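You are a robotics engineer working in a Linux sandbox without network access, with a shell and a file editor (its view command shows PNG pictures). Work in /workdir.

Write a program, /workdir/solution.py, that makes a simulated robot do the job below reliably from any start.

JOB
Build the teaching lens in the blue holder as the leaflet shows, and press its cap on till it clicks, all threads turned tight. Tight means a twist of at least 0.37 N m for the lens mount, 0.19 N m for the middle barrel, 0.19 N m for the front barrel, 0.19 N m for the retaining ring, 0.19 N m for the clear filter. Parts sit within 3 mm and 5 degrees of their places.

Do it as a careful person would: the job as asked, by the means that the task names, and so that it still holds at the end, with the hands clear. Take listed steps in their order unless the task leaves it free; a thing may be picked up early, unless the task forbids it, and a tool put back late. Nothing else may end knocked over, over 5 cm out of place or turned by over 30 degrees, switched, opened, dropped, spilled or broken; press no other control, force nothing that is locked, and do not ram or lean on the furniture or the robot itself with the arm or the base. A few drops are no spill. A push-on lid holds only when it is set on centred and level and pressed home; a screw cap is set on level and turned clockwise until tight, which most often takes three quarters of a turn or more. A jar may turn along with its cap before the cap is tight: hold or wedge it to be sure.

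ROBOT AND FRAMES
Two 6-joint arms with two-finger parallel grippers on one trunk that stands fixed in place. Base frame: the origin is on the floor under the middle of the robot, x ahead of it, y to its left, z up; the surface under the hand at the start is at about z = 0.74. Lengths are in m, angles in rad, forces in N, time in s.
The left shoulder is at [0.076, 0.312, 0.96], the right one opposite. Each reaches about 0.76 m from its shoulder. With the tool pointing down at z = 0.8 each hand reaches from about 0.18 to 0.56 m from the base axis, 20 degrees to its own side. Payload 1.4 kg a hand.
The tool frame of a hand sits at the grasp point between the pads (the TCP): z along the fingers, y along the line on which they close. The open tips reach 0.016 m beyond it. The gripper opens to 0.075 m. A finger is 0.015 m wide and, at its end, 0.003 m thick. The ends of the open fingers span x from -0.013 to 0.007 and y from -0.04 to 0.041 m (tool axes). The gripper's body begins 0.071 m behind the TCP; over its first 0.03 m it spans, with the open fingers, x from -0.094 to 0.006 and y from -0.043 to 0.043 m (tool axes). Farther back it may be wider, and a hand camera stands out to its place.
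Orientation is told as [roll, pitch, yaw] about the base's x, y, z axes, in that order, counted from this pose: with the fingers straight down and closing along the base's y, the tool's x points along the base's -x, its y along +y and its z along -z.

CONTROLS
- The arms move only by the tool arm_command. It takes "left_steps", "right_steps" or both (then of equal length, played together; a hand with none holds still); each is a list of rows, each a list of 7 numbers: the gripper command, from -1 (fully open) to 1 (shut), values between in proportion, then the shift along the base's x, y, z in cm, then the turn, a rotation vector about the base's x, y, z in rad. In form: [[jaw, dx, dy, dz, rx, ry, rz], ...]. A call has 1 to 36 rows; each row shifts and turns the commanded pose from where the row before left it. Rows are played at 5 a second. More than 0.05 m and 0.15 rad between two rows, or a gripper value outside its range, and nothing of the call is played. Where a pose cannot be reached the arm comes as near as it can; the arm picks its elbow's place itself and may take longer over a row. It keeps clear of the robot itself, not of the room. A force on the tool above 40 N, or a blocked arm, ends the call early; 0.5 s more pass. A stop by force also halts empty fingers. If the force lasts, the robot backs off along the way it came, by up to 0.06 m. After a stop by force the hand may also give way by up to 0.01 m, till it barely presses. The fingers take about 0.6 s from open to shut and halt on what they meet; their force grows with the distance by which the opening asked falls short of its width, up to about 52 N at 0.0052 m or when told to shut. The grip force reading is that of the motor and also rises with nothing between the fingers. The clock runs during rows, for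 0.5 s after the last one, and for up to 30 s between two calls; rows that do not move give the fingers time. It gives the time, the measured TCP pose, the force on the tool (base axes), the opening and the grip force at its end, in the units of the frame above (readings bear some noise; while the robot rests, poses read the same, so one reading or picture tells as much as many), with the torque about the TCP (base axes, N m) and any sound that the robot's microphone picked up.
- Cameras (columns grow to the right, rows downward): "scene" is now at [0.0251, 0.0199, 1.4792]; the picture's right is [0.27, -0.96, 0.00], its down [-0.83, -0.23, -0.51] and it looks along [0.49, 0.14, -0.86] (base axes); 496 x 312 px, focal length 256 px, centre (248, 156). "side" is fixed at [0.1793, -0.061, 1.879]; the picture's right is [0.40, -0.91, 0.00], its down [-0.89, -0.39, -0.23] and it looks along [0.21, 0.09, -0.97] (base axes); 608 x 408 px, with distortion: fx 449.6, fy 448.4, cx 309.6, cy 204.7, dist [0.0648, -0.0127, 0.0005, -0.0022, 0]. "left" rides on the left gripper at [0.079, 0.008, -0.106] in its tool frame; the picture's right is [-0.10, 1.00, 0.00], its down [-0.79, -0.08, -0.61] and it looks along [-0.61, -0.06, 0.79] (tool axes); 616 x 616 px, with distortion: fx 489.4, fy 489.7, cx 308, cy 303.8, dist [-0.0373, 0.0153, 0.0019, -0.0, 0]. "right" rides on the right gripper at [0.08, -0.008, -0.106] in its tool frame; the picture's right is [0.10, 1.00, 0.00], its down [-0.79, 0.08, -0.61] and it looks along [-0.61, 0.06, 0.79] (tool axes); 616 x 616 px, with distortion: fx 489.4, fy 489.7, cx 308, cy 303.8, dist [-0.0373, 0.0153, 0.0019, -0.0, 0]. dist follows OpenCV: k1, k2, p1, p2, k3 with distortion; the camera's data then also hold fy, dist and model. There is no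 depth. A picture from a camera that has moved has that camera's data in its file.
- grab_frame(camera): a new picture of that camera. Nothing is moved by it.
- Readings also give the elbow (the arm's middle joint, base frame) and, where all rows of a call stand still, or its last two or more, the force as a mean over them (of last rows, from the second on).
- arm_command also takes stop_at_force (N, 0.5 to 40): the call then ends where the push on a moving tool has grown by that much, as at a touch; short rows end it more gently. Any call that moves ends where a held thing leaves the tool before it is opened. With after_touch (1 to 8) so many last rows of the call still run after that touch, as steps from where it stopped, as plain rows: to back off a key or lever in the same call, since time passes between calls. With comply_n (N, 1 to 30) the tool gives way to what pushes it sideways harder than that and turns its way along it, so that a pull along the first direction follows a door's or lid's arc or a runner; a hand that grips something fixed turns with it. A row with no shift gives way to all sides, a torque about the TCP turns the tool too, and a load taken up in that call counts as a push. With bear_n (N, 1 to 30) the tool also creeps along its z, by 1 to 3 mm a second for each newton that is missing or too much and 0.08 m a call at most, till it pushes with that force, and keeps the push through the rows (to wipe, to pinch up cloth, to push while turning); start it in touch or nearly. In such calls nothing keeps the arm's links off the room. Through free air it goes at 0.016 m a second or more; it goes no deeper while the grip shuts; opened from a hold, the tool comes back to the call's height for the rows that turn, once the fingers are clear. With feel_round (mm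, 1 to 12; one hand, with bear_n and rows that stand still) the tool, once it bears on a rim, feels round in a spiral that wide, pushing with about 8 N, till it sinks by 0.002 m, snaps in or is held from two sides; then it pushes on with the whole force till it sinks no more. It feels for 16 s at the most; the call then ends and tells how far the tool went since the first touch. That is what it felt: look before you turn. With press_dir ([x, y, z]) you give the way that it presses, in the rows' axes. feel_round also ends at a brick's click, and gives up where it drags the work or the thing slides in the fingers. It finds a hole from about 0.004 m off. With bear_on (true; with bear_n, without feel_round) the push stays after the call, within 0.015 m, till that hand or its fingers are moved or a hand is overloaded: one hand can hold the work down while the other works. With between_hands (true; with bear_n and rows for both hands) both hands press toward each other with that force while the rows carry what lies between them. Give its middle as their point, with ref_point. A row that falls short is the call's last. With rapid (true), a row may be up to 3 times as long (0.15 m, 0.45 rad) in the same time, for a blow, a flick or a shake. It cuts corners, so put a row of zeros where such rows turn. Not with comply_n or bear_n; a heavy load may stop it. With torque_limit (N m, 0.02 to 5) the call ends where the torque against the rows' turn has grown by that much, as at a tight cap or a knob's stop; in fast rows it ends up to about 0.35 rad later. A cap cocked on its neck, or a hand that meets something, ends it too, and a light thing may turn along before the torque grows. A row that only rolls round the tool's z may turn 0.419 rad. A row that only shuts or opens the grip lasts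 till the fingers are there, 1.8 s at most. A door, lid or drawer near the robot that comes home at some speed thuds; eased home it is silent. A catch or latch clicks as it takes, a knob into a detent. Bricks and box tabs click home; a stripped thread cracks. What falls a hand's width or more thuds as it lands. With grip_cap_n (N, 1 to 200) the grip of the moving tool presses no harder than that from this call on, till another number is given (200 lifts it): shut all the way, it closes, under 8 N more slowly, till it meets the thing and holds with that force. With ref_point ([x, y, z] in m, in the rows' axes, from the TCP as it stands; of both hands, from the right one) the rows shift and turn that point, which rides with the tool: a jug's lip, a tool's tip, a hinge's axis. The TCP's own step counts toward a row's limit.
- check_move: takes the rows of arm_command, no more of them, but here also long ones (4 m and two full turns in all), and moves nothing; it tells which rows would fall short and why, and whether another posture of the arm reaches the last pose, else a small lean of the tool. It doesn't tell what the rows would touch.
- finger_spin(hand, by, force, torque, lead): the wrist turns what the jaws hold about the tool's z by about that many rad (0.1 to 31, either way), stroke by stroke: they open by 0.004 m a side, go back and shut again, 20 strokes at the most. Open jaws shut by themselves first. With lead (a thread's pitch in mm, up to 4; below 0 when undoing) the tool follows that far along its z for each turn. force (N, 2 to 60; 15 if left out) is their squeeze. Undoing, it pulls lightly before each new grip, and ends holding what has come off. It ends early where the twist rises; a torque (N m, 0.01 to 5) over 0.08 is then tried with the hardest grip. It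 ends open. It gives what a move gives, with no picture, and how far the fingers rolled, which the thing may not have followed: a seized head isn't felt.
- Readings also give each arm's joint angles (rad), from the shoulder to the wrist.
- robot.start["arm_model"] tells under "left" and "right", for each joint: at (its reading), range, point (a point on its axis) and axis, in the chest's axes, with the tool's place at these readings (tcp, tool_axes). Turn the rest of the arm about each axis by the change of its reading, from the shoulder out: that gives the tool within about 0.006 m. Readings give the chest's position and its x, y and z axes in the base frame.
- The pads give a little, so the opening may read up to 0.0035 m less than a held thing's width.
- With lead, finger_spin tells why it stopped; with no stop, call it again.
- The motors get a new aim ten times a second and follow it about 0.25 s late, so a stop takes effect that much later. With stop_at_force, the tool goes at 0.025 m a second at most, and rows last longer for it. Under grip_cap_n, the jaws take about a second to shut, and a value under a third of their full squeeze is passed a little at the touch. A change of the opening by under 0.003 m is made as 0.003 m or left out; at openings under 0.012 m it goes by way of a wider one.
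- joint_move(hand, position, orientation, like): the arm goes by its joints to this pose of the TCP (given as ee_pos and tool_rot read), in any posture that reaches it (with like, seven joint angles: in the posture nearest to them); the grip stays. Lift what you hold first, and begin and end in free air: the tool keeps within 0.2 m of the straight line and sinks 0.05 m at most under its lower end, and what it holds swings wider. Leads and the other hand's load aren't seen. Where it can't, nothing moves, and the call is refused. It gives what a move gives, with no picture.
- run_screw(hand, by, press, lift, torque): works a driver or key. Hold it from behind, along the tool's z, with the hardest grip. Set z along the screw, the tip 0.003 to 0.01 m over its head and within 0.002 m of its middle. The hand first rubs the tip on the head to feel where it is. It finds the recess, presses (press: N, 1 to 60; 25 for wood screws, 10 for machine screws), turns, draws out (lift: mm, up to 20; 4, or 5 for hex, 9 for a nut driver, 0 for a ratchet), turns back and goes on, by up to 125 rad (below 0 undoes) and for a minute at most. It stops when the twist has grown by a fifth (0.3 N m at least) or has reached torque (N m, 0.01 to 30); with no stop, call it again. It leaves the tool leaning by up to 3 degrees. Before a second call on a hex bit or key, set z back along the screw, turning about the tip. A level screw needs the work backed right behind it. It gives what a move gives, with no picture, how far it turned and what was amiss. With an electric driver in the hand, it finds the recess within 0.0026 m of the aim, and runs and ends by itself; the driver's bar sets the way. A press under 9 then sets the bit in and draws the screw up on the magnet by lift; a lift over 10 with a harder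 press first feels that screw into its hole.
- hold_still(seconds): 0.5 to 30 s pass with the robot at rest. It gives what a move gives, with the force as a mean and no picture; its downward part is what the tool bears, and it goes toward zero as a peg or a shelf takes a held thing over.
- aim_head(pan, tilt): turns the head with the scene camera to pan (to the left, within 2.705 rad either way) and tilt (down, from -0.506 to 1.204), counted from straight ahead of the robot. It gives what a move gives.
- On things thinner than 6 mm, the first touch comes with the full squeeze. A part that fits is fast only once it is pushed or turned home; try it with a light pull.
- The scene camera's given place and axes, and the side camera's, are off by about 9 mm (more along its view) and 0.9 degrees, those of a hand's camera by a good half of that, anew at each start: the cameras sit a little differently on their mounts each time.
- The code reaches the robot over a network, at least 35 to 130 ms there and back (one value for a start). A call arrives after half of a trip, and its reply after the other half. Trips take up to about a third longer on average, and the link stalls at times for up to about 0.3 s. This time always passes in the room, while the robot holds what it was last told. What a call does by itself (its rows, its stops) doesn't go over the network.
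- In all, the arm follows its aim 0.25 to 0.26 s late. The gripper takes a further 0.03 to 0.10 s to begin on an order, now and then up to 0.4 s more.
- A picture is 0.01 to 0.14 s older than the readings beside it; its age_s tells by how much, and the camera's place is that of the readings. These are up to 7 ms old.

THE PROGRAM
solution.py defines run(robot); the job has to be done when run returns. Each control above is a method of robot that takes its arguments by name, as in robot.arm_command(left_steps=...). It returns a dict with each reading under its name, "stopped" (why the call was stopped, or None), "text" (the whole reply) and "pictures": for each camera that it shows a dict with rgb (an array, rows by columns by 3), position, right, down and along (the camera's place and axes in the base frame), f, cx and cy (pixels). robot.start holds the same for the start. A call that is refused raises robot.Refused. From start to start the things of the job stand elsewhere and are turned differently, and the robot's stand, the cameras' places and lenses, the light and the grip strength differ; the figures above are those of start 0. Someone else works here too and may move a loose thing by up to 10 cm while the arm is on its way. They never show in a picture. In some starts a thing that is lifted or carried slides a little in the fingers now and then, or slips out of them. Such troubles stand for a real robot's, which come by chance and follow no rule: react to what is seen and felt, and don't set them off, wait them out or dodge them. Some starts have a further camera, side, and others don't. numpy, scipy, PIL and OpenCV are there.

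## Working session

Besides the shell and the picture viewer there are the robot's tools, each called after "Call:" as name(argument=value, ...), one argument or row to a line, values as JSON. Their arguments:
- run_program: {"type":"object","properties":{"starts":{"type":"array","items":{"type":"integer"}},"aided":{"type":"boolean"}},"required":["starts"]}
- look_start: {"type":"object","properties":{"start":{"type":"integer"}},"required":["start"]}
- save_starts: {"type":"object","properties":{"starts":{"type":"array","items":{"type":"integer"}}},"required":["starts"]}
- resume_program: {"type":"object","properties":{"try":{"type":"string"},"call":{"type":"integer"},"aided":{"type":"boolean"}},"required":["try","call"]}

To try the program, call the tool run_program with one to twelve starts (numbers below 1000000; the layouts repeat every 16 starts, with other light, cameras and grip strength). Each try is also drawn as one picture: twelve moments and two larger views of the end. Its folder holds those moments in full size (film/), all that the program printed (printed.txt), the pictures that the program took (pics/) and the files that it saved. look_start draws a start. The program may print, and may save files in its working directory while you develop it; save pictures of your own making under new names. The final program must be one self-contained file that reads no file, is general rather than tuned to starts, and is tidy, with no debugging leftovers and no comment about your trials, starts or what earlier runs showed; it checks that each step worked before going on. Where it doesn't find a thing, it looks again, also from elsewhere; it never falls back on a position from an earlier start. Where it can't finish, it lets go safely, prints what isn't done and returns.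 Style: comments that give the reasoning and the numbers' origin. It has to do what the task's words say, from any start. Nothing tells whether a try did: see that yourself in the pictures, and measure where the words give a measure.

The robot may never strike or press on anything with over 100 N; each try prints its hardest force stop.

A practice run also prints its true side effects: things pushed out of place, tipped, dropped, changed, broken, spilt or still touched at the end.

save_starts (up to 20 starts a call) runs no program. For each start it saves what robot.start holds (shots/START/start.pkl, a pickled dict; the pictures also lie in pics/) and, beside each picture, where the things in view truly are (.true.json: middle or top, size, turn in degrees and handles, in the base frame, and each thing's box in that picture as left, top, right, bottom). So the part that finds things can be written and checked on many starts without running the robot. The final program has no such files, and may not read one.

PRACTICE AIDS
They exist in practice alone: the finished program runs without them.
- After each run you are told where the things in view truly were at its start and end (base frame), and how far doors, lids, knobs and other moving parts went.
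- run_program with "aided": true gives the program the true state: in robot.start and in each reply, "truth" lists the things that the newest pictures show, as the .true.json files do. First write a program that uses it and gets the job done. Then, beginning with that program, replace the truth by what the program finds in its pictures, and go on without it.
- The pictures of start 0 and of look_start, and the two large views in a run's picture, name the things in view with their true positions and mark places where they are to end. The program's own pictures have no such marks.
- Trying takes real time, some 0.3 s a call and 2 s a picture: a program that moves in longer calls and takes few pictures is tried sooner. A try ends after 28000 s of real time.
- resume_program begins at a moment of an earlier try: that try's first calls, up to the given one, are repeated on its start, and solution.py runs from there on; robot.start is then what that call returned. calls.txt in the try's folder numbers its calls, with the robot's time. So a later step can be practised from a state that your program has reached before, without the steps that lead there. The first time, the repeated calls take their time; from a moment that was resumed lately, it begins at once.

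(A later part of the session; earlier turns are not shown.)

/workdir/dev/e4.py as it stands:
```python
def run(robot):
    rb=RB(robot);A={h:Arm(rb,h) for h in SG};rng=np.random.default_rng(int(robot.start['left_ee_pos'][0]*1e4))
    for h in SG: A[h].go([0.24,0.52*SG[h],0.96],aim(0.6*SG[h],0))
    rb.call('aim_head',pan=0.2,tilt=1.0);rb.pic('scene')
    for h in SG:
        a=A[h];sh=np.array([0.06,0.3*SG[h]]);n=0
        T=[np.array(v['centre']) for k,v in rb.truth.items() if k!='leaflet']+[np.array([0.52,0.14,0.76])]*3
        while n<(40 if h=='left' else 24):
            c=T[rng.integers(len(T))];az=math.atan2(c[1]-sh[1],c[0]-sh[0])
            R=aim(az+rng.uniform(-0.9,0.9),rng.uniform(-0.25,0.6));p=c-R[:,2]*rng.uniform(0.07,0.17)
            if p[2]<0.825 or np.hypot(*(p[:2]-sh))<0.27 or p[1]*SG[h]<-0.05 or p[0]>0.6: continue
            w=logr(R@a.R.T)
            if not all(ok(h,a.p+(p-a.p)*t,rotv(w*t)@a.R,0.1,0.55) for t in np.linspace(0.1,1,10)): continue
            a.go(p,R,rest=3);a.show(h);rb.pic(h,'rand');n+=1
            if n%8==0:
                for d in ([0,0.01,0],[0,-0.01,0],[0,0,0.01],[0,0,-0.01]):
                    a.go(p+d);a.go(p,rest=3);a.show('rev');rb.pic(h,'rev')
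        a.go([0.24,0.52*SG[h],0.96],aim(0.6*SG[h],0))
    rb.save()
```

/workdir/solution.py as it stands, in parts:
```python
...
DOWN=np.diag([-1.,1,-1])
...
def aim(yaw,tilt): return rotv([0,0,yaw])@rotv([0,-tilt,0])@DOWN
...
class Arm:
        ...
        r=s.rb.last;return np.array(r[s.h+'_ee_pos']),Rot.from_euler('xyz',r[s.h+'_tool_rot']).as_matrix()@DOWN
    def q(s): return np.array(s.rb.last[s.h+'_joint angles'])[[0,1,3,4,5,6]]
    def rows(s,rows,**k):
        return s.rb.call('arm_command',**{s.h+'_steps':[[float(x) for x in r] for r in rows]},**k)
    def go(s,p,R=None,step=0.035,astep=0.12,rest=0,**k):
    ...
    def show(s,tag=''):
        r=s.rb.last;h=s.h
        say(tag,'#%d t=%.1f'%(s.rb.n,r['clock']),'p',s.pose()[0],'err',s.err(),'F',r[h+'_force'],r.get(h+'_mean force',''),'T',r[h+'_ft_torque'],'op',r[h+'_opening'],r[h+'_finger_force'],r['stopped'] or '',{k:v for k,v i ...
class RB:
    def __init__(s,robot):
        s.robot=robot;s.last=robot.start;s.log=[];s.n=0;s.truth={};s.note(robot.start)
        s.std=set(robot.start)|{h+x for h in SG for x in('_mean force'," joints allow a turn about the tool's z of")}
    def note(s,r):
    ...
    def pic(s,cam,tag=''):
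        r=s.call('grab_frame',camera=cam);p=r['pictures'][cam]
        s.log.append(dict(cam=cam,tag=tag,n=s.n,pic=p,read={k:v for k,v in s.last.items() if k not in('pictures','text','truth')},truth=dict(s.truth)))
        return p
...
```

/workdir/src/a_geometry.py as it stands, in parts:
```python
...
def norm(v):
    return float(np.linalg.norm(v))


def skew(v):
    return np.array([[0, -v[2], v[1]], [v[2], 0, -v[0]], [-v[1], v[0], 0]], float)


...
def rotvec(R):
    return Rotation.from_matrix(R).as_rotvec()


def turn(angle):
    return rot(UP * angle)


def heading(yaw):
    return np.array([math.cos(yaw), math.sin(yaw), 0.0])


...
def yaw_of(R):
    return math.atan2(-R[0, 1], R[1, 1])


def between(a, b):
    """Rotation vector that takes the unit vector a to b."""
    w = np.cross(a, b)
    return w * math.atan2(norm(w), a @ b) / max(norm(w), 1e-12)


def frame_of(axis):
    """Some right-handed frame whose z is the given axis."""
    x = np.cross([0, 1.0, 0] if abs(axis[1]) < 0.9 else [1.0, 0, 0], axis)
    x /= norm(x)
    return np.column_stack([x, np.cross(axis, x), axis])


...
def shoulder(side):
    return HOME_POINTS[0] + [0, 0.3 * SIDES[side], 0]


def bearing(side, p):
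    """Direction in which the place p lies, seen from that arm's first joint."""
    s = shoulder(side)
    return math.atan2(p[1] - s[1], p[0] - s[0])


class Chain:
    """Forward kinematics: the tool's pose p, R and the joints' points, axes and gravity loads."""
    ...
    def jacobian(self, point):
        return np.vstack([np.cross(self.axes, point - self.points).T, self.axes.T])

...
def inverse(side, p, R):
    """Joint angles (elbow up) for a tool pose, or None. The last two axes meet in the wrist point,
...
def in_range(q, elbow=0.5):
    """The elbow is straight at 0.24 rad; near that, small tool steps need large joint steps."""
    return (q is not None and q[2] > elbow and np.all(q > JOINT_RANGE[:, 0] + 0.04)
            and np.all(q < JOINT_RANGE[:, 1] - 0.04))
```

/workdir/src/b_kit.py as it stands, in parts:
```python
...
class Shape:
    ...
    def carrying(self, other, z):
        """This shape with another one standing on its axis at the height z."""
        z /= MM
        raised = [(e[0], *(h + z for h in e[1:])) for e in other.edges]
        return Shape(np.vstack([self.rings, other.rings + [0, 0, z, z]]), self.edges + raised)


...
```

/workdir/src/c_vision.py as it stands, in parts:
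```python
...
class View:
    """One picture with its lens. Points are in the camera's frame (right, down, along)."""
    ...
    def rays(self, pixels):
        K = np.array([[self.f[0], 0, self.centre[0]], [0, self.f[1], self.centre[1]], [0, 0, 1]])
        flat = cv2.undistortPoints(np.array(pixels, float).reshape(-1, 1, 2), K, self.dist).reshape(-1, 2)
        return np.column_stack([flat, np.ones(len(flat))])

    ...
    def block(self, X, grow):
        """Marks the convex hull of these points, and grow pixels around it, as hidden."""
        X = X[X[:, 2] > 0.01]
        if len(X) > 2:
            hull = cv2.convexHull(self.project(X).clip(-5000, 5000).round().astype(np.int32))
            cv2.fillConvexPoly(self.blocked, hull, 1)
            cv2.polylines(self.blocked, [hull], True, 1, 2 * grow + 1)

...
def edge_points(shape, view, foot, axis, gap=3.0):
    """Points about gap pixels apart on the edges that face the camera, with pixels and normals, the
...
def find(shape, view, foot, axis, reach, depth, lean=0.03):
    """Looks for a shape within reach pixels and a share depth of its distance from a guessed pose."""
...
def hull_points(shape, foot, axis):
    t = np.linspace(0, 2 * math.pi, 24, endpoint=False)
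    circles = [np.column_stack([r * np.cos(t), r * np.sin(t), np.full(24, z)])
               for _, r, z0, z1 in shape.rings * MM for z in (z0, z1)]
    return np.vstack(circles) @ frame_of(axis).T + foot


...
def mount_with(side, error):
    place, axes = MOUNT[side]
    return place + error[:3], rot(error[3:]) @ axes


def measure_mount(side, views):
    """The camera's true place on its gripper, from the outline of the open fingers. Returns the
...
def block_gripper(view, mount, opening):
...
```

```bash
cd /workdir/src && cat > d_rig.py <<'EOF'
# ----------------------------------------------------------------------------------------------
# Calibration: where the hands and the things truly are
# ----------------------------------------------------------------------------------------------

class Rig:
    """The motors' readings are degrees off, so one Kalman filter learns both arms' errors together
    with the places of the things on the table, from every picture of a hand camera. Per arm: joint
    zeros, camera mount, shift and turn of the arm's foot, sag of the four loaded joints, and a small
    slack (play, whatever else is left) that holds only near the posture of the last picture."""

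    ZEROS, MOUNT, FOOT, SAG, SLACK = (np.arange(a, b) for a, b in ((0, 6), (6, 12), (12, 18), (18, 22), (22, 28)))
    SLACK_SPREAD = np.array([0.0006, 0.0009, 0.0006, 0.002, 0.002, 0.002])

    def __init__(self):
        spread = np.r_[[0.045] * 6, MOUNT_SPREAD, 0.015, 0.008, 0.008, [0.012] * 3,
                       0.0015, 0.0015, 0.005, 0.005, self.SLACK_SPREAD]
        mean = np.zeros(28)
        mean[self.SAG] = 0.0014, 0, 0.007, 0.006  # rad per N m
        self.x = np.r_[mean, mean, np.zeros(2 * len(THINGS))]
        self.C = np.diag(np.r_[spread, spread, np.ones(2 * len(THINGS))] ** 2)
        self.first = {"left": 0, "right": 28}
        self.last_posture = {side: np.zeros(6) for side in SIDES}

    def slots(self, thing):
        return 56 + 2 * THINGS.index(thing) + np.arange(2)

    def place(self, thing):
        return np.r_[self.x[self.slots(thing)], TABLE]

    def reset(self, slots, mean, covariance):
        self.x[slots] = mean
        self.C[slots, :] = self.C[:, slots] = 0
        self.C[np.ix_(slots, slots)] = covariance

    def put(self, thing, place, spread):
        self.reset(self.slots(thing), place[:2], np.eye(2) * spread ** 2)

    def mount(self, side):
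        return mount_with(side, self.x[self.first[side] + self.MOUNT])

    def slack_share(self, side, q):
        return math.exp(-norm(q - self.last_posture[side]) / 0.6)

    def chain(self, side, q):
        """The arm's chain at the motor angles q, its loads, and the tool's true pose."""
        x = self.x[self.first[side]:]
        loads = Chain(side, q).loads()[1:5]
        chain = Chain(side, q + x[self.ZEROS] + np.r_[0, x[self.SAG] * loads, 0])
        foot, slack = x[self.FOOT], x[self.SLACK] * self.slack_share(side, q)
        lean, origin = rot(foot[3:]), shoulder(side)
        return chain, loads, origin + lean @ (chain.p - origin) + foot[:3] + slack[:3], rot(slack[3:]) @ lean @ chain.R

    def tool(self, side, q):
        return self.chain(side, q)[2:]

    def motors_for(self, side, p, R):
        """The motor angles that bring the tool truly to p, R; None where it can't get there."""
        x, origin = self.x[self.first[side]:], shoulder(side)
        foot, q, sag, slack = x[self.FOOT], None, np.zeros(6), np.zeros(6)
        lean = rot(foot[3:])
        for _ in range(2):
            if q is not None:
                slack = x[self.SLACK] * self.slack_share(side, q)
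            q = inverse(side, origin + lean.T @ (p - slack[:3] - foot[:3] - origin), lean.T @ rot(-slack[3:]) @ R)
            if q is None:
                return None
            q = q - x[self.ZEROS]
            sag[1:5] = x[self.SAG] * Chain(side, q - sag).loads()[1:5]
            q = q - sag
        return q

    def new_posture(self, side, q):
        """Before a picture: the slack is forgotten as far as the arm has moved. Any move at all may
        take up the gears' play anew."""
        keep = self.slack_share(side, q) * (0.8 if norm(q - self.last_posture[side]) > 0.001 else 1)
        slots = self.first[side] + self.SLACK
        self.x[slots] *= keep
        self.C[slots, :] *= keep
        self.C[:, slots] *= keep
        self.C[slots, slots] += (1 - keep ** 2) * self.SLACK_SPREAD ** 2
        self.last_posture[side] = q

    def camera(self, side, q):
        """The camera's true pose, and how it (shift, turn) depends on the filter's state."""
        chain, loads, p, R = self.chain(side, q)
        place, axes = self.mount(side)
        eye, first = p + R @ place, self.first[side]
        joints = chain.jacobian(chain.p + chain.R @ place)
        J = np.zeros((6, len(self.x)))
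        J[:, first + self.ZEROS] = joints
        J[:, first + self.SAG] = joints[:, 1:5] * loads
        J[:, first + self.MOUNT] = np.kron(np.eye(2), R)
        for slots, pivot in ((self.FOOT, shoulder(side)), (self.SLACK, p)):
            J[:, first + slots] = np.block([[np.eye(3), -skew(eye - pivot)], [np.zeros((3, 3)), np.eye(3)]])
        return eye, R @ axes, J

    def expect(self, side, q, thing):
        """Foot and axis of an upright thing in the camera's frame, and their dependence on the state."""
        eye, axes, J = self.camera(side, q)
        ray = self.place(thing) - eye
        G = np.vstack([axes.T @ (skew(ray) @ J[3:] - J[:3]), -frame_of(axes[2])[:, :2].T @ axes.T @ J[3:]])
        G[:3, self.slots(thing)] = axes.T[:, :2]
        return axes.T @ ray, axes[2], G

    def learn(self, side, q, thing, fit, height):
        """Takes in a fit whose edges lie about this high above the foot, unless it contradicts what
        is known (chi-square over 30 with five degrees of freedom)."""
        F, middle = frame_of(fit.axis)[:, :2], fit.foot + fit.axis * height
        # Besides the grain, the shapes are good to about 0.15 mm, 0.3 % in size and 0.25 degrees.
        floor = np.diag([0.00015 ** 2] * 3 + [0.0045 ** 2] * 2)
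        floor[:3, :3] += np.outer(middle, middle) * 0.003 ** 2
        lever = np.eye(5)
        lever[:3, 3:] = skew(fit.axis * height) @ F
        noise = np.linalg.inv(0.3 * fit.information + np.diag([1e2] * 3 + [1] * 2)) + lever @ floor @ lever.T
        before = self.x.copy()
        for _ in range(2):
            foot, axis, G = self.expect(side, q, thing)
            miss = np.r_[fit.foot - foot, F.T @ np.cross(axis, fit.axis)] + G @ (self.x - before)
            spread = np.linalg.inv(G @ self.C @ G.T + noise)
            gain = self.C @ G.T @ spread
            self.x = before + gain @ miss
        if miss @ spread @ miss > 30:
            self.x = before
            return False
        self.C = self.C - gain @ G @ self.C
        self.C = (self.C + self.C.T) / 2
        return True


EOF
cat > e_hand.py <<'EOF'
# ----------------------------------------------------------------------------------------------
# Moving a hand
# ----------------------------------------------------------------------------------------------

class Trouble(Exception):
    """A step did not go as it should."""


class Hand:
    """One arm, moved in true coordinates. Rows count from the last commanded pose, so that pose is
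    kept track of (in the motors' terms); bias is what is added to make up for the joints' friction."""

    def __init__(self, job, side):
        self.job, self.rig, self.side = job, job.rig, side
        self.command = self.reading()
        self.bias = np.zeros(6)
        self.jaw = -1.0
        self.load = None  # the part in the fingers
        self.grasp = None  # its foot and axis in the tool's frame

    def read(self, name):
        return np.array(self.job.last[f"{self.side}_{name}"])

    def reading(self):
        return self.read("ee_pos"), Rotation.from_euler("xyz", self.read("tool_rot")).as_matrix() @ DOWN

    def joints(self):
        """The pose reading is less noisy than the joint readings, so the angles are taken from it."""
        q = inverse(self.side, *self.reading())
        return self.read("joint angles")[[0, 1, 3, 4, 5, 6]] if q is None else q

    def pose(self):
        return self.rig.tool(self.side, self.joints())

    def reaches(self, p, R, elbow=0.5):
        return in_range(self.rig.motors_for(self.side, p, R), elbow)

    def send(self, rows, **options):
        return self.job.call("arm_command", **{f"{self.side}_steps": [[float(v) for v in row] for row in rows]},
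                             **options)

    def play(self, poses, wrench=None, **options):
        """Plays these true poses, one a row. Returns why the arm stopped early, or None."""
        targets = []
        for p, R in poses:
            q = self.rig.motors_for(self.side, p, R)
            if q is None:
                raise Trouble(f"the {self.side} hand can't reach {p.round(3)}")
            chain = Chain(self.side, q)
            if wrench is not None:
                chain = Chain(self.side, q + chain.jacobian(chain.p).T @ wrench / STIFFNESS)
            targets.append((chain.p + self.bias[:3], rot(self.bias[3:]) @ chain.R))
        steps, (p0, R0) = [], self.command
        for p, R in targets:
            steps += line(p0, R0, p, R, 0.048, 0.145)
            p0, R0 = p, R
        while steps:
            batch, steps = [self.command] + steps[:36], steps[36:]
            rows = [[self.jaw, *(100 * (b[0] - a[0])), *rotvec(b[1] @ a[1].T)] for a, b in zip(batch, batch[1:])]
            reply = self.send(rows, **options)
            self.command = batch[-1]
            why = reply["stopped"] or next((key for key in reply if "out of reach" in key), None)
            if why:
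                self.command, self.bias = self.reading(), np.zeros(6)
                return why
        return None

    def go(self, p, R, step=0.035, angle=0.12, rest=0, **options):
        return self.play(line(*self.pose(), p, R, step, angle) + [(p, R)] * rest, **options)

    def settle(self, p, R, point=np.zeros(3), within=0.0004, tries=4):
        """Corrects the command until the given point of the tool rests where it should."""
        for attempt in range(tries + 1):
            now, axes = self.pose()
            miss, lean = p + R @ point - now - axes @ point, rotvec(R @ axes.T)
            if attempt == tries or (norm(miss[:2]) < within and abs(miss[2]) < 4 * within and norm(lean) < 20 * within):
                return miss
            self.bias += 0.8 * np.r_[miss - np.cross(lean, R @ point), lean]
            self.play([(p, R)] * 2)

    def set_jaws(self, opening, rows=1, **options):
        self.jaw = 1 - 2 * min(opening, WIDE_OPEN) / WIDE_OPEN
        self.send([[self.jaw, 0, 0, 0, 0, 0, 0]] * rows, **options)

    def held(self):
        """Foot and axis of the part in the fingers."""
        p, R = self.pose()
        return p + R @ self.grasp[0], R @ self.grasp[1]

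    def pose_to_hold(self, foot, yaw):
        """The tool pose that has the held part upright with its foot at this place."""
        R = aim(0, 0.4)
        R = rot(between(R @ self.grasp[1], UP)) @ R
        R = turn(yaw - yaw_of(R)) @ R
        return foot - R @ self.grasp[0], R


STIFFNESS = np.array([80.0, 80, 80, 40, 10, 10])


def line(p0, R0, p1, R1, step, angle):
    """Poses on the straight way from one pose to another, without the first."""
    w = rotvec(R1 @ R0.T)
    n = max(1, math.ceil(max(norm(p1 - p0) / step, norm(w) / angle)))
    return [(p0 + (p1 - p0) * k / n, rot(w * k / n) @ R0) for k in range(1, n + 1)]


EOF
cat > f_job.py <<'EOF'
TILT = 0.42
PAD = np.array([-0.001, 0, 0.008])  # the point of the tool that the held part's axis goes through


def tip_depth(tilt):
    """How far the fingers' lowest corner lies below PAD."""
    corners = FINGER[2:5] - PAD
    return float(np.max(corners[:, 0] * math.sin(tilt) + corners[:, 2] * math.cos(tilt)))


class Job:
    def __init__(self, robot):
        self.robot, self.last = robot, robot.start
        self.rig = Rig()
        self.hands = {side: Hand(self, side) for side in SIDES}
        self.loose = []  # parts whose place on the table is known
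        self.built = []
        self.stack = HOLDER.shape

    def call(self, name, **arguments):
        reply = getattr(self.robot, name)(**arguments)
        if "clock" in reply:
            self.last = reply
        return reply

    def picture(self, hand):
        """A view from the hand's camera, and the motor angles that go with it."""
        view = View(self.call("grab_frame", camera=hand.side)["pictures"][hand.side])
        (eye, axes), (place, mount) = view.given, MOUNT[hand.side]
        R = axes @ mount.T
        q = inverse(hand.side, eye - R @ place, R)
        view.q = hand.joints() if q is None else q
        self.rig.new_posture(hand.side, view.q)
        return view

    def shape_of(self, thing):
        return self.stack if thing is HOLDER else thing.shape

    def measure_load(self, hand, view):
        place, axes = self.rig.mount(hand.side)
        view.blocked[:] = 0
        fit = find(hand.load.shape, view, axes.T @ (hand.grasp[0] - place), axes.T @ hand.grasp[1], 14, 0.03, 0.06)
        if fit is not None:
            say('  load', hand.load.name, 'score %.2f' % fit.score, 'moved', ((place + axes @ fit.foot - hand.grasp[0]) * 1e3).round(1), np.degrees(np.cross(hand.grasp[1], axes @ fit.axis)).round(1))
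        if fit is None or fit.score < 0.35:
            return False
        hand.grasp = place + axes @ fit.foot, axes @ fit.axis
        return True

    def look(self, hand, view=None, limit=5):
        """Finds the known things in a picture and learns from them. Returns those seen."""
        view, rig, side = view or self.picture(hand), self.rig, hand.side
        place, axes = rig.mount(side)
        view.blocked[:] = 0
        block_gripper(view, (place, axes), float(hand.read("opening")))
        if hand.load:
            view.block((hull_points(hand.load.shape, *hand.grasp) - place) @ axes, 4)
        eye, seen = rig.camera(side, view.q)[0], {}
        for thing in sorted([HOLDER] + self.loose, key=lambda thing: norm(rig.place(thing) - eye)):
            shape = self.shape_of(thing)
            foot, axis, G = rig.expect(side, view.q, thing)
            if foot[2] < 0.03 or norm(foot) > 0.45:
                continue
            X, _, _, _, share = edge_points(shape, view, foot, axis)
            if len(seen) < limit and len(X) > 30 and share > (0.3 if thing is HOLDER and self.built else 0.6):
                height, middle = float(np.mean((X - foot) @ axis)), X.mean(0)
                A = np.hstack([np.eye(3), -skew(middle - foot) @ frame_of(axis)[:, :2]]) @ G
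                F = frame_of(middle / norm(middle))
                doubt = 3 * np.sqrt(np.diag(F.T @ A @ rig.C @ A.T @ F)) / norm(middle)
                fit = find(shape, view, foot, axis, int(np.clip(max(doubt[:2]) * view.f[0], 5, 70)), min(doubt[2], 0.1))
                if fit is not None and fit.score > 0.45 and rig.learn(side, view.q, thing, fit, height):
                    seen[thing] = fit
                    say('  seen', thing.name, 'score %.2f share %.2f' % (fit.score, share), 'miss', ((fit.foot + fit.axis * height - foot - axis * height) * 1e3).round(1), np.degrees(np.cross(axis, fit.axis)).round(1))
                    foot, axis = fit.foot, fit.axis
                else:
                    say('  MISS', thing.name, fit and 'score %.2f share %.2f' % (fit.score, share))
            view.block(hull_points(shape, foot, axis), 3)
        return seen

    def viewpoint(self, hand, target, yaw, tilt, distance, column=0.0):
        """The tool pose from which the target shows in the free part of the picture."""
        R = aim(yaw, tilt)
        place, axes = self.rig.mount(hand.side)
        ray = axes @ [column, -0.33, 1]
        return target - R @ (place + ray / norm(ray) * distance), R

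    def grip_pose(self, foot, tip, yaw, tilt):
        R = aim(yaw, tilt)
        return foot + UP * (tip + tip_depth(tilt)) - R @ PAD, R
EOF
cat > ../dev/devtools.py <<'EOF'


# ---- development only
import pickle, traceback, time
np.set_printoptions(precision=4, suppress=True, linewidth=200)


def say(*a):
    with open('say.txt', 'a') as f:
        print(*a, file=f)


class Recorder:
    def __init__(s, robot, n=0):
        s.r = robot; s.start = robot.start; s.Refused = robot.Refused; s.n = n; s.log = []; s.truth = {}; s.job = None
        s.std = set(robot.start) | {h + x for h in SIDES for x in ('_mean force', " joints allow a turn about the tool's z of")} | {'truth'}
        s.note(robot.start)

    def note(s, r):
        for t in r.get('truth') or []:
            s.truth[t['name']] = t

    def __getattr__(s, name):
        def f(**k):
            r = getattr(s.r, name)(**k); s.n += 1; s.note(r)
            e = dict(n=s.n, name=name, k=k, r={a: b for a, b in r.items() if a not in ('pictures', 'text')})
            if name == 'grab_frame':
                e['state'] = freeze(s.job); say('#%d picture' % s.n, k['camera'])
            elif name == 'arm_command':
                h = 'left' if 'left_steps' in k else 'right'; e['cmd0'] = s.job.hands[h].command
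                p, R = s.job.rig.tool(h, np.array(r[h + '_joint angles'])[[0, 1, 3, 4, 5, 6]])
                say('#%d t=%.0f %s rows %d' % (s.n, r['clock'], h[0], len(k[h + '_steps'])), 'p', p, 'yaw %.2f' % yaw_of(R), 'F', r.get(h + '_mean force') or r[h + '_force'], 'T', r[h + '_ft_torque'],
                    'op', r[h + '_opening'], r[h + '_finger_force'], {a: b for a, b in k.items() if 'steps' not in a} or '', r['stopped'] or '', {a: b for a, b in r.items() if a not in s.std} or '')
            s.log.append(e)
            return r
        return f

    def save(s):
        pickle.dump(s.log, open('log.pkl', 'wb'))


def freeze(job):
    ix = lambda p: None if p is None else THINGS.index(p)
    d = {k: v for k, v in job.__dict__.items() if k not in ('robot', 'hands', 'rig', 'stack', 'last')}
    import io
    class P(pickle.Pickler):
        def persistent_id(s, o): return ('part', THINGS.index(o)) if isinstance(o, Part) else None
    b = io.BytesIO()
    P(b).dump(dict(job=d, rig=job.rig.__dict__, stack=job.stack.__dict__, last={a: v for a, v in job.last.items() if a not in ('pictures', 'text')},
                   hands={h: {k: v for k, v in x.__dict__.items() if k not in ('job', 'rig')} for h, x in job.hands.items()}))
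    return b.getvalue()


def thaw(job, data):
    import io
    class U(pickle.Unpickler):
        def persistent_load(s, i): return THINGS[i[1]]
    d = U(io.BytesIO(data)).load()
    job.__dict__.update(d['job']); job.rig.__dict__.update(d['rig'])
    for h in SIDES: job.hands[h].__dict__.update(d['hands'][h])
    job.stack = HOLDER.shape
    for p in job.built: job.stack = job.stack.carrying(p.shape, p.seat)
    return d


def checkpoint(job, tag):
    rec = job.robot
    pickle.dump((freeze(job), rec.truth), open('state_%d.pkl' % rec.n, 'wb')); say('== CHECKPOINT', rec.n, tag)


def truly(job, *names):
    for n in names:
        t = job.robot.truth.get(n)
        if t: say('  TRUTH', n, t['centre'], 'foot', t['foot_top_z'], 'yaw', t['yaw'], 'tilt', t['tilt'])


def harness(robot, body, resume=None):
    rec = Recorder(robot, resume[1] if resume else 0); job = Job(rec); rec.job = job
    if resume:
        data, truth = pickle.load(open('/workdir/runs/%s/state_%d.pkl' % resume, 'rb')); thaw(job, data); rec.truth = truth
        if 'clock' not in robot.start:
            job.last = thaw(job, data)['last']; rec.std |= set(job.last)
    try:
        body(job)
    except Exception:
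        say(traceback.format_exc()); print(traceback.format_exc()[-600:])
    finally:
        rec.save()
EOF
cat > ../build.sh <<'EOF'
#!/bin/bash
# usage: build.sh [experiment file]
cd /workdir
cat src/[a-z]_*.py > dev/lib.py; cat dev/devtools.py >> dev/lib.py
cat dev/lib.py "$@" > solution.py
python3 -m py_compile solution.py
EOF
chmod +x ../build.sh; cd ..; cat > dev/x0.py <<'EOF'


PARK = {s: (np.array([0.24, 0.52 * g, 0.96]), aim(0.6 * g, 0)) for s, g in SIDES.items()}


def aided_start(job, sides=('left',)):
    rig = job.rig
    for side, hand in job.hands.items():
        views = [View(job.robot.start['pictures'][side])]
        hand.go(*PARK[side], step=0.045)
    job.call('aim_head', pan=0.2, tilt=1.0)
    v = View(job.call('grab_frame', camera='scene')['pictures']['scene']); im = v.rgb.astype(int)
    m = ((im[..., 2] - im[..., 0] > 35) & (im[..., 2] - im[..., 1] > 15)).astype(np.uint8)
    n, l, st, ce = cv2.connectedComponentsWithStats(m); r = v.given[1] @ v.rays(ce[np.argmax(st[1:, 4]) + 1])[0]
    rig.put(HOLDER, v.given[0] + r * (0.755 - v.given[0][2]) / r[2], 0.015)
    for part in KIT:
        t = job.robot.truth.get(part.name)
        if t: rig.put(part, np.array(t['centre']), 0.001); job.loose.append(part)
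    H = rig.place(HOLDER)
    for side in sides:
        hand = job.hands[side]; b = bearing(side, H); views = []
        for k, (dy, tilt, d) in enumerate([(0, 0.1, 0.33), (0.6, 0.3, 0.28), (-0.6, 0.1, 0.28), (-0.5, 0.5, 0.26), (0.1, 0.45, 0.22)]):
            p, R = job.viewpoint(hand, H, b + dy, tilt, d)
            while not hand.reaches(p, R): p = p - heading(b) * 0.01
            hand.go(p, R, rest=1)
            view = job.picture(hand)
            if k == 0:
                e, C = measure_mount(side, [view, View(job.robot.start['pictures'][side])]); rig.reset(rig.first[side] + rig.MOUNT, e, C); say('mount', e * 1e3, np.sqrt(np.diag(C)) * 1e3)
            job.look(hand, view)
        say('rig', side, rig.x[rig.first[side]:][:28] * 1e3, 'holder', rig.place(HOLDER))
        if side == 'right': hand.go(*PARK[side])


def xpick(job, hand, part, dyaw=0, tilt=TILT, force=200, tip=None):
    rig = job.rig; tip = part.tip if tip is None else tip
    t = job.robot.truth[part.name]; foot = np.r_[t['centre'][:2], TABLE]
    if norm(foot - rig.place(part)) > 0.004: rig.put(part, foot, 0.001)
    yaw = bearing(hand.side, foot) + dyaw
    p, R = job.grip_pose(foot, tip, yaw, tilt)
    top = max(0.83, TABLE + job.stack.height + 0.03); now = hand.pose()
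    if now[0][2] < top: hand.go(np.r_[now[0][:2], top], now[1])
    hand.jaw = 1 - 2 * min(0.075, 2 * part.wall + 0.016) / 0.075
    over = np.r_[p[:2], top]
    while not hand.reaches(over, R): over = over - heading(yaw) * 0.01
    hand.go(over, R); hand.go(np.r_[p[:2] - heading(yaw)[:2] * 0.01, 0.815], R, rest=1)
    if part not in job.look(hand):
        t = job.robot.truth[part.name]; say('MOVED?', t); rig.put(part, np.array(t['centre']), 0.001)
        if norm(np.array(t['centre'][:2]) - foot[:2]) > 0.004: return xpick(job, hand, part, dyaw, tilt, force, tip)
    p, R = job.grip_pose(rig.place(part), tip, yaw, tilt)
    hand.go(p + UP * (part.shape.height - tip + 0.006), R); hand.go(p, R, step=0.01, rest=1); say('settled', hand.settle(p, R, within=0.0005) * 1e3)
    hand.set_jaws(0, grip_cap_n=force)
    p, R = hand.pose(); hand.load = part; hand.grasp = R.T @ (rig.place(part) - p), R[2]; job.loose.remove(part)
    hand.go(p + UP * 0.05, R, step=0.02, rest=1)
    job.measure_load(hand, job.picture(hand)); truly(job, part.name); say('  held est', hand.held())


def xhover(job, hand, dyaw=0.6, gap=0.008):
    part = hand.load; rig = job.rig; H = rig.place(HOLDER); yaw = bearing(hand.side, H) + dyaw
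    foot, _ = hand.held(); p, R = hand.pose(); top = max(0.80, TABLE + job.stack.height + 0.02)
    if foot[2] < top:
        q = p + UP * (top - foot[2])
        while not hand.reaches(q, R): q = q - heading(bearing('left', q)) * 0.01
        hand.go(q, R)
    hand.go(*hand.pose_to_hold(np.r_[H[:2], top], yaw))
    for k in range(2):
        p, R = hand.pose_to_hold(rig.place(HOLDER) + UP * (job.stack.height + gap), yaw)
        hand.go(p, R, step=0.015, rest=1); hand.settle(p, R, hand.grasp[0], tries=2)
        view = job.picture(hand); job.measure_load(hand, view); job.look(hand, view); truly(job, part.name)
        f, a = hand.held(); say('  held est', f, np.degrees(a[:2]).round(1), 'holder', rig.place(HOLDER))
    return yaw
EOF
cat > dev/x1.py <<'EOF'


def body(job):
    aided_start(job); checkpoint(job, 'calibrated')
    hand = job.hands['left']; part = KIT[0]
    xpick(job, hand, part); yaw = xhover(job, hand); checkpoint(job, 'hover')
    H = job.rig.place(HOLDER)
    p, R = hand.pose_to_hold(H + UP * 0.027, yaw); hand.go(p, R, rest=1); say(hand.settle(p, R, hand.grasp[0]) * 1e3)
    for z in (24, 22, 20, 18, 16, 14, 12):
        hand.play([hand.pose_to_hold(H + UP * z * MM, yaw)] * 3); say(z, 'foot', (hand.held()[0] - H) * 1e3)
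    view = job.picture(hand); job.measure_load(hand, view); job.look(hand, view); truly(job, part.name); checkpoint(job, 'down')
    for k in range(1, 9):
        hand.play([hand.pose_to_hold(H + UP * 16 * MM, yaw - 0.2 * k + d) for d in (0.1, 0, 0, 0)]); say('foot', (hand.held()[0] - H) * 1e3)
    job.picture(hand); truly(job, part.name); checkpoint(job, 'turned')


def run(robot):
    harness(robot, body)
EOF
./build.sh dev/x0.py dev/x1.py; cd dev; python3 - <<'EOF'
import pickle,json,glob,numpy as np
for s in range(16):
    T={}
    for k in(s,s+16):
        for f in glob.glob(f'../shots/{k}/pics/*.true.json'):
            for t in json.load(open(f))['things']: T[t['name']]=t
    from lib import KIT
    print(s,' '.join('%s(%.2f,%.2f)'%(p.name[:2]+p.name.split()[1][0],*T[p.name]['centre'][:2]) for p in KIT),T.get('leaflet',{}).get('centre'))
EOF
```

```text
0 lem(0.55,0.27) sml(0.59,0.16) apr(0.41,0.41) mib(0.40,0.02) iru(0.40,0.23) fll(0.37,-0.15) for(0.47,0.61) frb(0.55,-0.01) lal(0.34,0.55) rer(0.65,-0.26) clf(0.44,0.15) frc(0.60,0.10) None
1 lem(0.37,0.33) sml(0.47,0.14) apr(0.58,0.37) mib(0.51,-0.19) iru(0.52,0.64) fll(0.53,0.00) for(0.43,0.23) frb(0.59,0.11) lal(0.35,0.41) rer(0.60,0.02) clf(0.60,0.22) frc(0.44,-0.03) [0.77, 0.221, 0.873]
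2 lem(0.44,0.12) sml(0.68,-0.01) apr(0.63,0.60) mib(0.37,-0.09) iru(0.45,0.52) fll(0.54,0.01) for(0.59,0.12) frb(0.50,0.39) lal(0.48,0.69) rer(0.39,-0.23) clf(0.30,0.23) frc(0.42,0.28) None
3 lem(0.55,0.34) sml(0.43,0.06) apr(0.41,0.27) mib(0.39,-0.07) iru(0.52,0.16) fll(0.54,-0.34) for(0.37,0.18) frb(0.47,-0.47) lal(0.61,0.21) rer(0.35,-0.17) clf(0.61,-0.01) frc(0.60,-0.22) None
4 lem(0.43,0.45) sml(0.60,-0.22) apr(0.55,0.36) mib(0.49,-0.13) iru(0.67,0.45) fll(0.51,-0.22) for(0.49,0.26) frb(0.29,0.03) lal(0.36,0.36) rer(0.41,0.14) clf(0.55,0.06) frc(0.59,0.24) None
5 lem(0.58,0.24) sml(0.41,-0.24) apr(0.32,0.56) mib(0.44,-0.04) iru(0.48,0.22) fll(0.51,-0.13) for(0.37,0.12) frb(0.61,0.15) lal(0.47,0.04) rer(0.59,-0.08) clf(0.66,0.25) frc(0.62,0.04) None
6 lem(0.40,0.42) sml(0.63,0.15) apr(0.41,0.52) mib(0.50,-0.22) iru(0.61,0.60) fll(0.52,0.03) for(0.54,0.38) frb(0.59,0.07) lal(0.36,0.32) rer(0.65,-0.15) clf(0.45,0.21) frc(0.63,0.24) None
7 lem(0.43,0.22) sml(0.42,0.11) apr(0.65,0.46) mib(0.46,-0.11) iru(0.41,0.37) fll(0.32,0.12) for(0.51,0.48) frb(0.56,-0.07) lal(0.46,0.29) rer(0.62,-0.18) clf(0.59,0.11) frc(0.59,0.37) None
8 lem(0.57,0.00) sml(0.43,0.32) apr(0.43,0.23) mib(0.65,-0.13) iru(0.70,0.40) fll(0.41,-0.13) for(0.52,0.35) frb(0.36,-0.06) lal(0.57,0.50) rer(0.66,-0.26) clf(0.62,0.27) frc(0.35,0.12) None
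9 lem(0.47,0.41) sml(0.52,0.27) apr(0.37,0.28) mib(0.40,-0.25) iru(0.41,0.57) fll(0.49,-0.34) for(0.40,0.10) frb(0.57,-0.15) lal(0.36,0.39) rer(0.75,-0.13) clf(0.63,0.48) frc(0.56,0.04) None
10 lem(0.60,0.58) sml(0.69,-0.22) apr(0.40,0.57) mib(0.60,-0.08) iru(0.50,0.40) fll(0.29,-0.18) for(0.57,0.27) frb(0.43,0.00) lal(0.40,0.13) rer(0.56,-0.21) clf(0.64,0.44) frc(0.54,0.03) None
11 lem(0.34,0.09) sml(0.55,0.08) apr(0.44,0.10) mib(0.39,-0.07) iru(0.56,0.33) fll(0.54,-0.21) for(0.33,0.62) frb(0.63,0.05) lal(0.59,0.24) rer(0.57,-0.08) clf(0.42,0.19) frc(0.67,-0.16) None
12 lem(0.30,0.55) sml(0.39,-0.01) apr(0.33,0.16) mib(0.64,0.04) iru(0.55,0.36) fll(0.36,-0.29) for(0.44,0.18) frb(0.56,-0.12) lal(0.65,0.14) rer(0.50,-0.03) clf(0.64,0.25) frc(0.54,0.21) None
13 lem(0.46,0.33) sml(0.47,0.04) apr(0.44,0.18) mib(0.45,-0.15) iru(0.30,0.28) fll(0.47,-0.27) for(0.62,0.25) frb(0.50,-0.05) lal(0.57,0.34) rer(0.54,-0.17) clf(0.65,0.50) frc(0.27,0.13) None
14 lem(0.35,0.24) sml(0.42,0.20) apr(0.42,0.34) mib(0.36,-0.19) iru(0.36,0.53) fll(0.48,-0.20) for(0.58,0.04) frb(0.42,-0.09) lal(0.52,0.26) rer(0.57,-0.13) clf(0.40,0.11) frc(0.59,0.16) None
15 lem(0.59,0.42) sml(0.29,-0.28) apr(0.34,0.34) mib(0.43,-0.46) iru(0.64,0.10) fll(0.53,-0.23) for(0.39,0.10) frb(0.47,-0.01) lal(0.40,0.24) rer(0.42,-0.23) clf(0.45,-0.11) frc(0.65,0.01) None
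```

Call:
run_program(
  starts=[14],
  aided=true,
)

```text
start 14: the program ran to its end; ended at 64 s after 58 calls; force stops 0; side effects: tl mount is still touched; picture: runs/011_start14/film.png
truly, at the start (base frame, m): small lens cell middle [0.424, 0.2, 0.752], turned 112.0 degrees; aperture ring middle [0.415, 0.34, 0.749], turned -3.0 degrees; iris unit middle [0.363, 0.527, 0.749], turned 15.0 degrees; flat lens cell middle [0.479, -0.199, 0.747], turned 12.0 degrees; focus ring middle [0.578, 0.036, 0.752], turned 171.0 degrees; large lens cell middle [0.519, 0.261, 0.75], turned 164.0 degrees; lens mount middle [0.349, 0.241, 0.757], turned 1.0 degrees; middle barrel middle [0.357, -0.194, 0.76], turned -3.0 degrees; front barrel middle [0.424, -0.085, 0.762], turned -38.0 degrees; retaining ring middle [0.568, -0.128, 0.751], turned -76.0 degrees; clear filter middle [0.396, 0.114, 0.745], turned -73.0 degrees; front cap middle [0.593, 0.158, 0.746], turned -164.0 degrees
truly, at the end (base frame, m): small lens cell middle [0.424, 0.2, 0.752], turned 112.0 degrees; aperture ring middle [0.415, 0.34, 0.749], turned -3.0 degrees; iris unit middle [0.363, 0.527, 0.749], turned 15.0 degrees; flat lens cell middle [0.479, -0.199, 0.747], turned 12.0 degrees; focus ring middle [0.578, 0.036, 0.752], turned 171.0 degrees; large lens cell middle [0.519, 0.261, 0.75], turned 164.0 degrees; lens mount middle [0.52, 0.14, 0.775], turned -42.0 degrees; middle barrel middle [0.357, -0.194, 0.76], turned -3.0 degrees; front barrel middle [0.424, -0.085, 0.762], turned -38.0 degrees; retaining ring middle [0.568, -0.128, 0.751], turned -76.0 degrees; clear filter middle [0.396, 0.114, 0.745], turned -73.0 degrees; front cap middle [0.593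, 0.158, 0.746], turned -164.0 degrees; leaflet middle [0.805, 0.112, 0.873], turned -90.0 degrees
```

```bash
cd /workdir && cat runs/$(ls runs | tail -1)/say.txt | cut -c1-260
```

```text
#1 t=2 l rows 9 p [0.237  0.5162 0.9592] yaw 0.60 F [-1.6, -2.8, -0.7] T [0.05, -0.01, -0.03] op 0.075 0.1   
#2 t=4 r rows 6 p [ 0.24   -0.5177  0.9586] yaw -0.60 F [-0.3, 0.1, -0.6] T [0.02, 0.01, 0.01] op 0.075 0.0   
#4 picture scene
#5 t=9 l rows 14 p [0.4678 0.1498 0.943 ] yaw -0.36 F [-2.9, 1.1, -1.0] T [-0.03, 0.05, 0.0] op 0.075 0.0   
#6 picture left
mount [ 2.5389  1.3945 -0.4497 -1.3978  0.9453  2.3052] [0.4137 0.7763 0.5341 3.2315 4.3766 4.8352]
  seen holder score 0.66 share 1.00 miss [12.  -5.7  2.4] [1.5 0.5 0.5]
  seen large lens cell score 0.89 share 0.97 miss [-6.7  9.2  8.1] [-0.6 -0.1 -0.1]
  seen front cap score 0.83 share 0.92 miss [-5.8 -3.3 -2.5] [ 0.6 -0.3 -0.3]
  seen focus ring score 0.82 share 1.00 miss [ 0.1  1.4 -0.5] [ 0.6 -0.2 -0.2]
#7 t=11 l rows 6 p [0.4585 0.1161 0.8856] yaw 0.24 F [-1.8, 0.8, -0.2] T [-0.03, 0.01, -0.04] op 0.075 0.1   
#8 picture left
  seen holder score 0.68 share 1.00 miss [-1.1  0.2 -0.1] [ 0.3 -0.1 -0.1]
  seen large lens cell score 0.88 share 1.00 miss [-0.3  0.4 -0.5] [0.  0.1 0.1]
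  seen focus ring score 0.82 share 0.94 miss [ 0.3  0.2 -1.7] [0.6 0.  0. ]
  seen front cap score 0.83 share 0.67 miss [ 0.  -0.1  0.4] [-0.2 -0.1 -0.2]
#9 t=14 l rows 12 p [0.4975 0.1496 0.8971] yaw -0.96 F [-2.6, 0.4, -0.4] T [-0.01, -0.02, 0.01] op 0.075 0.1   
#10 picture left
  seen holder score 0.66 share 1.00 miss [ 1.1 -0.8 -0.2] [-0.1  0.1  0.1]
  seen clear filter score 0.73 share 0.83 miss [ 0.7 -0.2  0.2] [-0.6 -0.4 -0.4]
  seen front cap score 0.83 share 0.83 miss [ 0.1 -0.3  0.5] [-0.  -0.1 -0.1]
  seen focus ring score 0.82 share 1.00 miss [ 0.2  0.3 -0.7] [ 0.3 -0.1 -0.1]
  seen front barrel score 0.71 share 0.78 miss [ 0.4  0.3 -0.5] [-1.3 -0.3 -0.3]
#11 t=16 l rows 5 p [0.4682 0.1824 0.8579] yaw -0.86 F [1.2, 0.2, -0.4] T [0.03, 0.02, -0.01] op 0.075 0.0   
#12 picture left
  seen clear filter score 0.67 share 0.64 miss [-0.8 -0.8  0.9] [-0.4  0.1  0.2]
  seen holder score 0.60 share 1.00 miss [ 0.2  0.4 -0.6] [0.1 0.  0. ]
  seen front cap score 0.87 share 0.74 miss [ 0.5 -0.   0.8] [-0.4  0.1  0.2]
  seen focus ring score 0.70 share 1.00 miss [ 0.1  0.  -0.6] [0.2 0.1 0.1]
  seen front barrel score 0.76 share 0.68 miss [ 1.  -0.1 -2. ] [0.3 0.1 0.2]
#13 t=18 l rows 7 p [0.4795 0.1365 0.8375] yaw -0.26 F [-1.4, 0.4, 0.8] T [0.01, -0.02, 0.02] op 0.075 0.1   
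#14 picture left
  seen holder score 0.60 share 1.00 miss [-0.2 -0.1  0.2] [ 0.2 -0.  -0.1]
  seen focus ring score 0.77 share 0.74 miss [ 0.4 -0.  -0.9] [0.2 0.1 0.2]
rig left [ -1.2604 -15.0913   8.8213 -13.3557  -2.8923  74.7334   2.6944   1.3918  -0.1644  -1.1629  -1.4085   2.115   -3.7194   2.942   -3.3888   1.0121  -4.3707  -0.0128   0.955    0.0978   5.8958   5.0207
   0.007    0.1335   0.098   -0.1185  -0.3656  -0.1966] holder [0.5197 0.1401 0.74  ]
== CHECKPOINT 14 calibrated
#15 t=20 l rows 5 p [0.3459 0.2406 0.8314] yaw -0.20 F [0.6, -0.5, -0.3] T [0.01, 0.0, 0.0] op 0.0619 0.0   
#16 t=21 l rows 2 p [0.3369 0.2442 0.8184] yaw -0.20 F [-0.3, 0.0, 1.2] T [-0.01, 0.02, 0.01] op 0.0619 0.1   
#17 picture left
  seen lens mount score 0.85 share 1.00 miss [ 0.2 -1.3  0.2] [0.1 0.1 0.1]
  seen aperture ring score 0.87 share 0.78 miss [ 0.   0.3 -1.5] [0.2 0.  0. ]
  seen small lens cell score 0.86 share 1.00 miss [ 0.8 -0.1  0.2] [-0.8  0.  -0.1]
  seen clear filter score 0.80 share 1.00 miss [ 0.  -0.3  0.3] [0.1 0.1 0.1]
  seen holder score 0.65 share 0.64 miss [ 0.4 -0.5 -4.3] [0.1 0.  0. ]
#18 t=22 l rows 1 p [0.3458 0.242  0.7984] yaw -0.20 F [-0.9, 0.3, 0.3] T [0.03, 0.04, 0.0] op 0.0619 0.0   
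#19 t=24 l rows 4 p [0.3467 0.2419 0.7717] yaw -0.20 F [0.2, -0.1, -0.3] T [-0.01, 0.01, 0.02] op 0.0619 0.0   
#20 t=25 l rows 2 p [0.3445 0.2421 0.7688] yaw -0.21 F [1.6, -0.3, -0.6] T [-0.02, 0.02, 0.02] op 0.0619 0.0   
#21 t=26 l rows 2 p [0.343  0.2413 0.768 ] yaw -0.20 F [-1.2, -0.1, 0.4] T [0.02, 0.0, -0.03] op 0.0619 0.0   
#22 t=27 l rows 2 p [0.3457 0.2412 0.7687] yaw -0.20 F [-0.1, 0.0, 0.4] T [0.02, 0.0, 0.03] op 0.0619 0.0   
#23 t=28 l rows 2 p [0.3443 0.2408 0.7681] yaw -0.20 F [0.6, -0.5, 0.2] T [0.02, -0.02, -0.02] op 0.0619 0.0   
settled [0.5194 0.2258 0.9587]
#24 t=29 l rows 1 p [0.3422 0.2415 0.767 ] yaw -0.20 F [-0.22, 0.43, 0.8] T [-0.02, 0.01, 0.0] op 0.0447 54.8 {'grip_cap_n': 200}  
#25 t=31 l rows 4 p [0.3373 0.2414 0.8116] yaw -0.20 F [0.2, 0.6, -1.9] T [0.01, -0.05, 0.03] op 0.0447 55.1   
#26 picture left
  load lens mount score 0.79 moved [ 0.4 -0.6  0.7] [-0.1 -0.2  0. ]
  TRUTH lens mount [0.344, 0.241, 0.801] foot [0.784, 0.819] yaw 1.0 tilt 1
  held est (array([0.3433, 0.2404, 0.7841]), array([ 0.0111, -0.0038,  0.9999]))
#27 t=32 l rows 1 p [0.3327 0.2429 0.8235] yaw -0.20 F [0.3, 0.6, -2.8] T [-0.01, -0.02, 0.0] op 0.0447 55.0   
#28 t=34 l rows 6 p [0.5094 0.1383 0.8265] yaw 0.26 F [-2.8, 1.4, -1.3] T [-0.03, 0.0, -0.04] op 0.0447 55.4   
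#29 t=35 l rows 3 p [0.5103 0.139  0.7992] yaw 0.26 F [-0.2, -0.5, -0.4] T [0.01, 0.04, 0.02] op 0.0447 54.8   
#30 t=36 l rows 2 p [0.5131 0.1382 0.7984] yaw 0.27 F [-0.1, -0.1, -1.1] T [0.02, 0.03, 0.02] op 0.0447 55.5   
#31 t=37 l rows 2 p [0.5131 0.1382 0.799 ] yaw 0.27 F [-1.6, 0.8, -0.7] T [0.0, 0.03, -0.03] op 0.0447 55.4   
#32 picture left
  load lens mount score 0.85 moved [ 0.1  0.  -0. ] [-0.  0.  0.]
  seen holder score 0.54 share 0.69 miss [0.7 0.3 0.7] [-0.1 -0.1 -0.2]
  TRUTH lens mount [0.52, 0.14, 0.788] foot [0.771, 0.806] yaw 27.0 tilt 0
  held est [0.5186 0.1391 0.7706] [ 0.3 -0.1] holder [0.5198 0.1402 0.74  ]
#33 t=38 l rows 2 p [0.5131 0.1385 0.7989] yaw 0.27 F [-1.3, -0.1, -0.8] T [0.02, -0.02, 0.01] op 0.0447 55.4   
#34 t=39 l rows 2 p [0.5141 0.1381 0.7981] yaw 0.27 F [-1.5, 0.7, -0.9] T [-0.03, 0.01, -0.02] op 0.0447 54.9   
#35 t=40 l rows 2 p [0.5142 0.1391 0.798 ] yaw 0.27 F [0.9, -0.3, -1.5] T [-0.01, -0.03, 0.01] op 0.0447 55.0   
#36 picture left
  load lens mount score 0.84 moved [ 0.  0. -0.] [-0. -0.  0.]
  seen holder score 0.53 share 0.69 miss [0.4 0.2 0. ] [ 0.1 -0.1 -0.1]
  TRUTH lens mount [0.521, 0.141, 0.788] foot [0.771, 0.805] yaw 27.0 tilt 0
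  held est [0.5202 0.1403 0.77  ] [-0.  -0.1] holder [0.5198 0.1402 0.74  ]
== CHECKPOINT 36 hover
#37 t=41 l rows 2 p [0.5151 0.1385 0.7976] yaw 0.27 F [-0.2, 0.4, -1.9] T [-0.01, 0.02, 0.01] op 0.0447 55.4   
#38 t=42 l rows 2 p [0.5148 0.1391 0.796 ] yaw 0.27 F [-1.1, -0.2, -1.1] T [0.01, 0.03, 0.02] op 0.0447 54.5   
#39 t=43 l rows 2 p [0.5127 0.1392 0.7939] yaw 0.26 F [-0.1, -0.2, 0.3] T [-0.03, -0.03, 0.01] op 0.0447 55.2   
#40 t=44 l rows 2 p [0.5136 0.1387 0.7941] yaw 0.26 F [-0.8, 0.6, -0.3] T [-0.01, 0.01, 0.02] op 0.0447 54.7   
#41 t=45 l rows 2 p [0.5138 0.1391 0.7941] yaw 0.27 F [-1.1, 0.2, -1.0] T [0.02, 0.02, -0.05] op 0.0447 54.8   
[ 0.1972 -0.4622  0.4316]
#42 t=46 l rows 3 p [0.5152 0.1384 0.7939] yaw 0.27 F [0.46, -0.17, -0.38] T [0.04, 0.05, 0.02] op 0.0447 54.7   
24 foot [ 1.087   0.0066 25.8969]
#43 t=47 l rows 3 p [0.5145 0.1387 0.7905] yaw 0.27 F [0.73, -0.65, -0.12] T [0.02, 0.0, -0.03] op 0.0447 55.1   
22 foot [ 0.6369  0.2499 22.8773]
#44 t=48 l rows 3 p [0.5145 0.1387 0.7905] yaw 0.27 F [-0.42, -0.03, 0.99] T [0.02, 0.0, -0.01] op 0.0447 55.3   
20 foot [ 0.6372  0.0495 22.7765]
#45 t=50 l rows 3 p [0.5137 0.1385 0.7896] yaw 0.27 F [-0.96, -0.04, 1.16] T [0.0, 0.0, -0.03] op 0.0447 55.3   
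18 foot [ 0.44   -0.2491 21.9787]
#46 t=51 l rows 3 p [0.5141 0.1384 0.7897] yaw 0.27 F [-1.35, -0.49, 2.02] T [0.02, 0.0, -0.01] op 0.0447 55.1   
16 foot [ 0.3406 -0.3489 21.8796]
#47 t=52 l rows 3 p [0.5136 0.1382 0.789 ] yaw 0.27 F [-0.14, -0.87, 2.2] T [0.04, -0.01, -0.02] op 0.0447 54.8   
14 foot [ 0.1082 -0.7336 21.5221]
#48 t=53 l rows 3 p [0.5136 0.1382 0.789 ] yaw 0.27 F [-1.47, -0.48, 2.99] T [0.05, -0.02, 0.01] op 0.0447 54.3   
12 foot [ 0.1087 -0.5325 21.3233]
#49 picture left
  load lens mount score 0.83 moved [ 0.  0. -0.] [ 0. -0. -0.]
  seen holder score 0.53 share 0.63 miss [ 0.1 -0.4  0.1] [-0.  -0.1 -0.1]
  TRUTH lens mount [0.521, 0.14, 0.779] foot [0.762, 0.797] yaw 27.0 tilt 0
== CHECKPOINT 49 down
#50 t=55 l rows 4 p [0.5123 0.1389 0.7852] yaw 0.07 F [2.15, -0.87, 0.99] T [0.01, 0.2, 0.04] op 0.0447 55.1   
foot [-0.8801 -0.5038 17.8538]
#51 t=56 l rows 4 p [0.5126 0.1408 0.7851] yaw -0.13 F [2.0, -0.97, 1.45] T [-0.01, 0.24, 0.09] op 0.0447 55.0   
foot [-0.8892 -0.5398 17.4896]
#52 t=58 l rows 4 p [0.5136 0.1416 0.7855] yaw -0.32 F [-1.81, 0.71, 0.14] T [-0.1, -0.17, 0.04] op 0.0447 54.8   
foot [-0.8498 -0.5438 17.6555]
#53 t=59 l rows 4 p [0.5136 0.1423 0.7855] yaw -0.52 F [-1.82, 0.49, 0.29] T [-0.04, -0.17, 0.07] op 0.0447 55.0   
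foot [-0.8219 -0.5726 17.3622]
#54 t=60 l rows 4 p [0.5144 0.1439 0.7848] yaw -0.71 F [-2.43, -0.4, 0.07] T [0.17, -0.04, 0.18] op 0.0447 54.8   
foot [-0.7458 -0.3092 17.3289]
#55 t=62 l rows 4 p [0.5152 0.1441 0.785 ] yaw -0.90 F [-4.26, 0.29, -0.25] T [0.06, -0.43, 0.32] op 0.0447 54.5   
foot [-0.6987 -0.5868 17.2659]
#56 t=63 l rows 4 p [0.5169 0.1441 0.7845] yaw -1.03 F [-2.59, -2.14, -0.99] T [0.15, -0.09, 1.04] op 0.0451 55.5   
foot [-0.2408 -1.8179 17.0401]
#57 t=64 l rows 4 p [0.5185 0.1422 0.7843] yaw -1.29 F [-2.64, -1.42, -0.4] T [0.08, -0.16, 0.47] op 0.0447 55.0   
foot [ 0.4915 -4.308  17.0157]
#58 picture left
  TRUTH lens mount [0.52, 0.14, 0.775] foot [0.758, 0.792] yaw -42.0 tilt 0
== CHECKPOINT 58 turned
```

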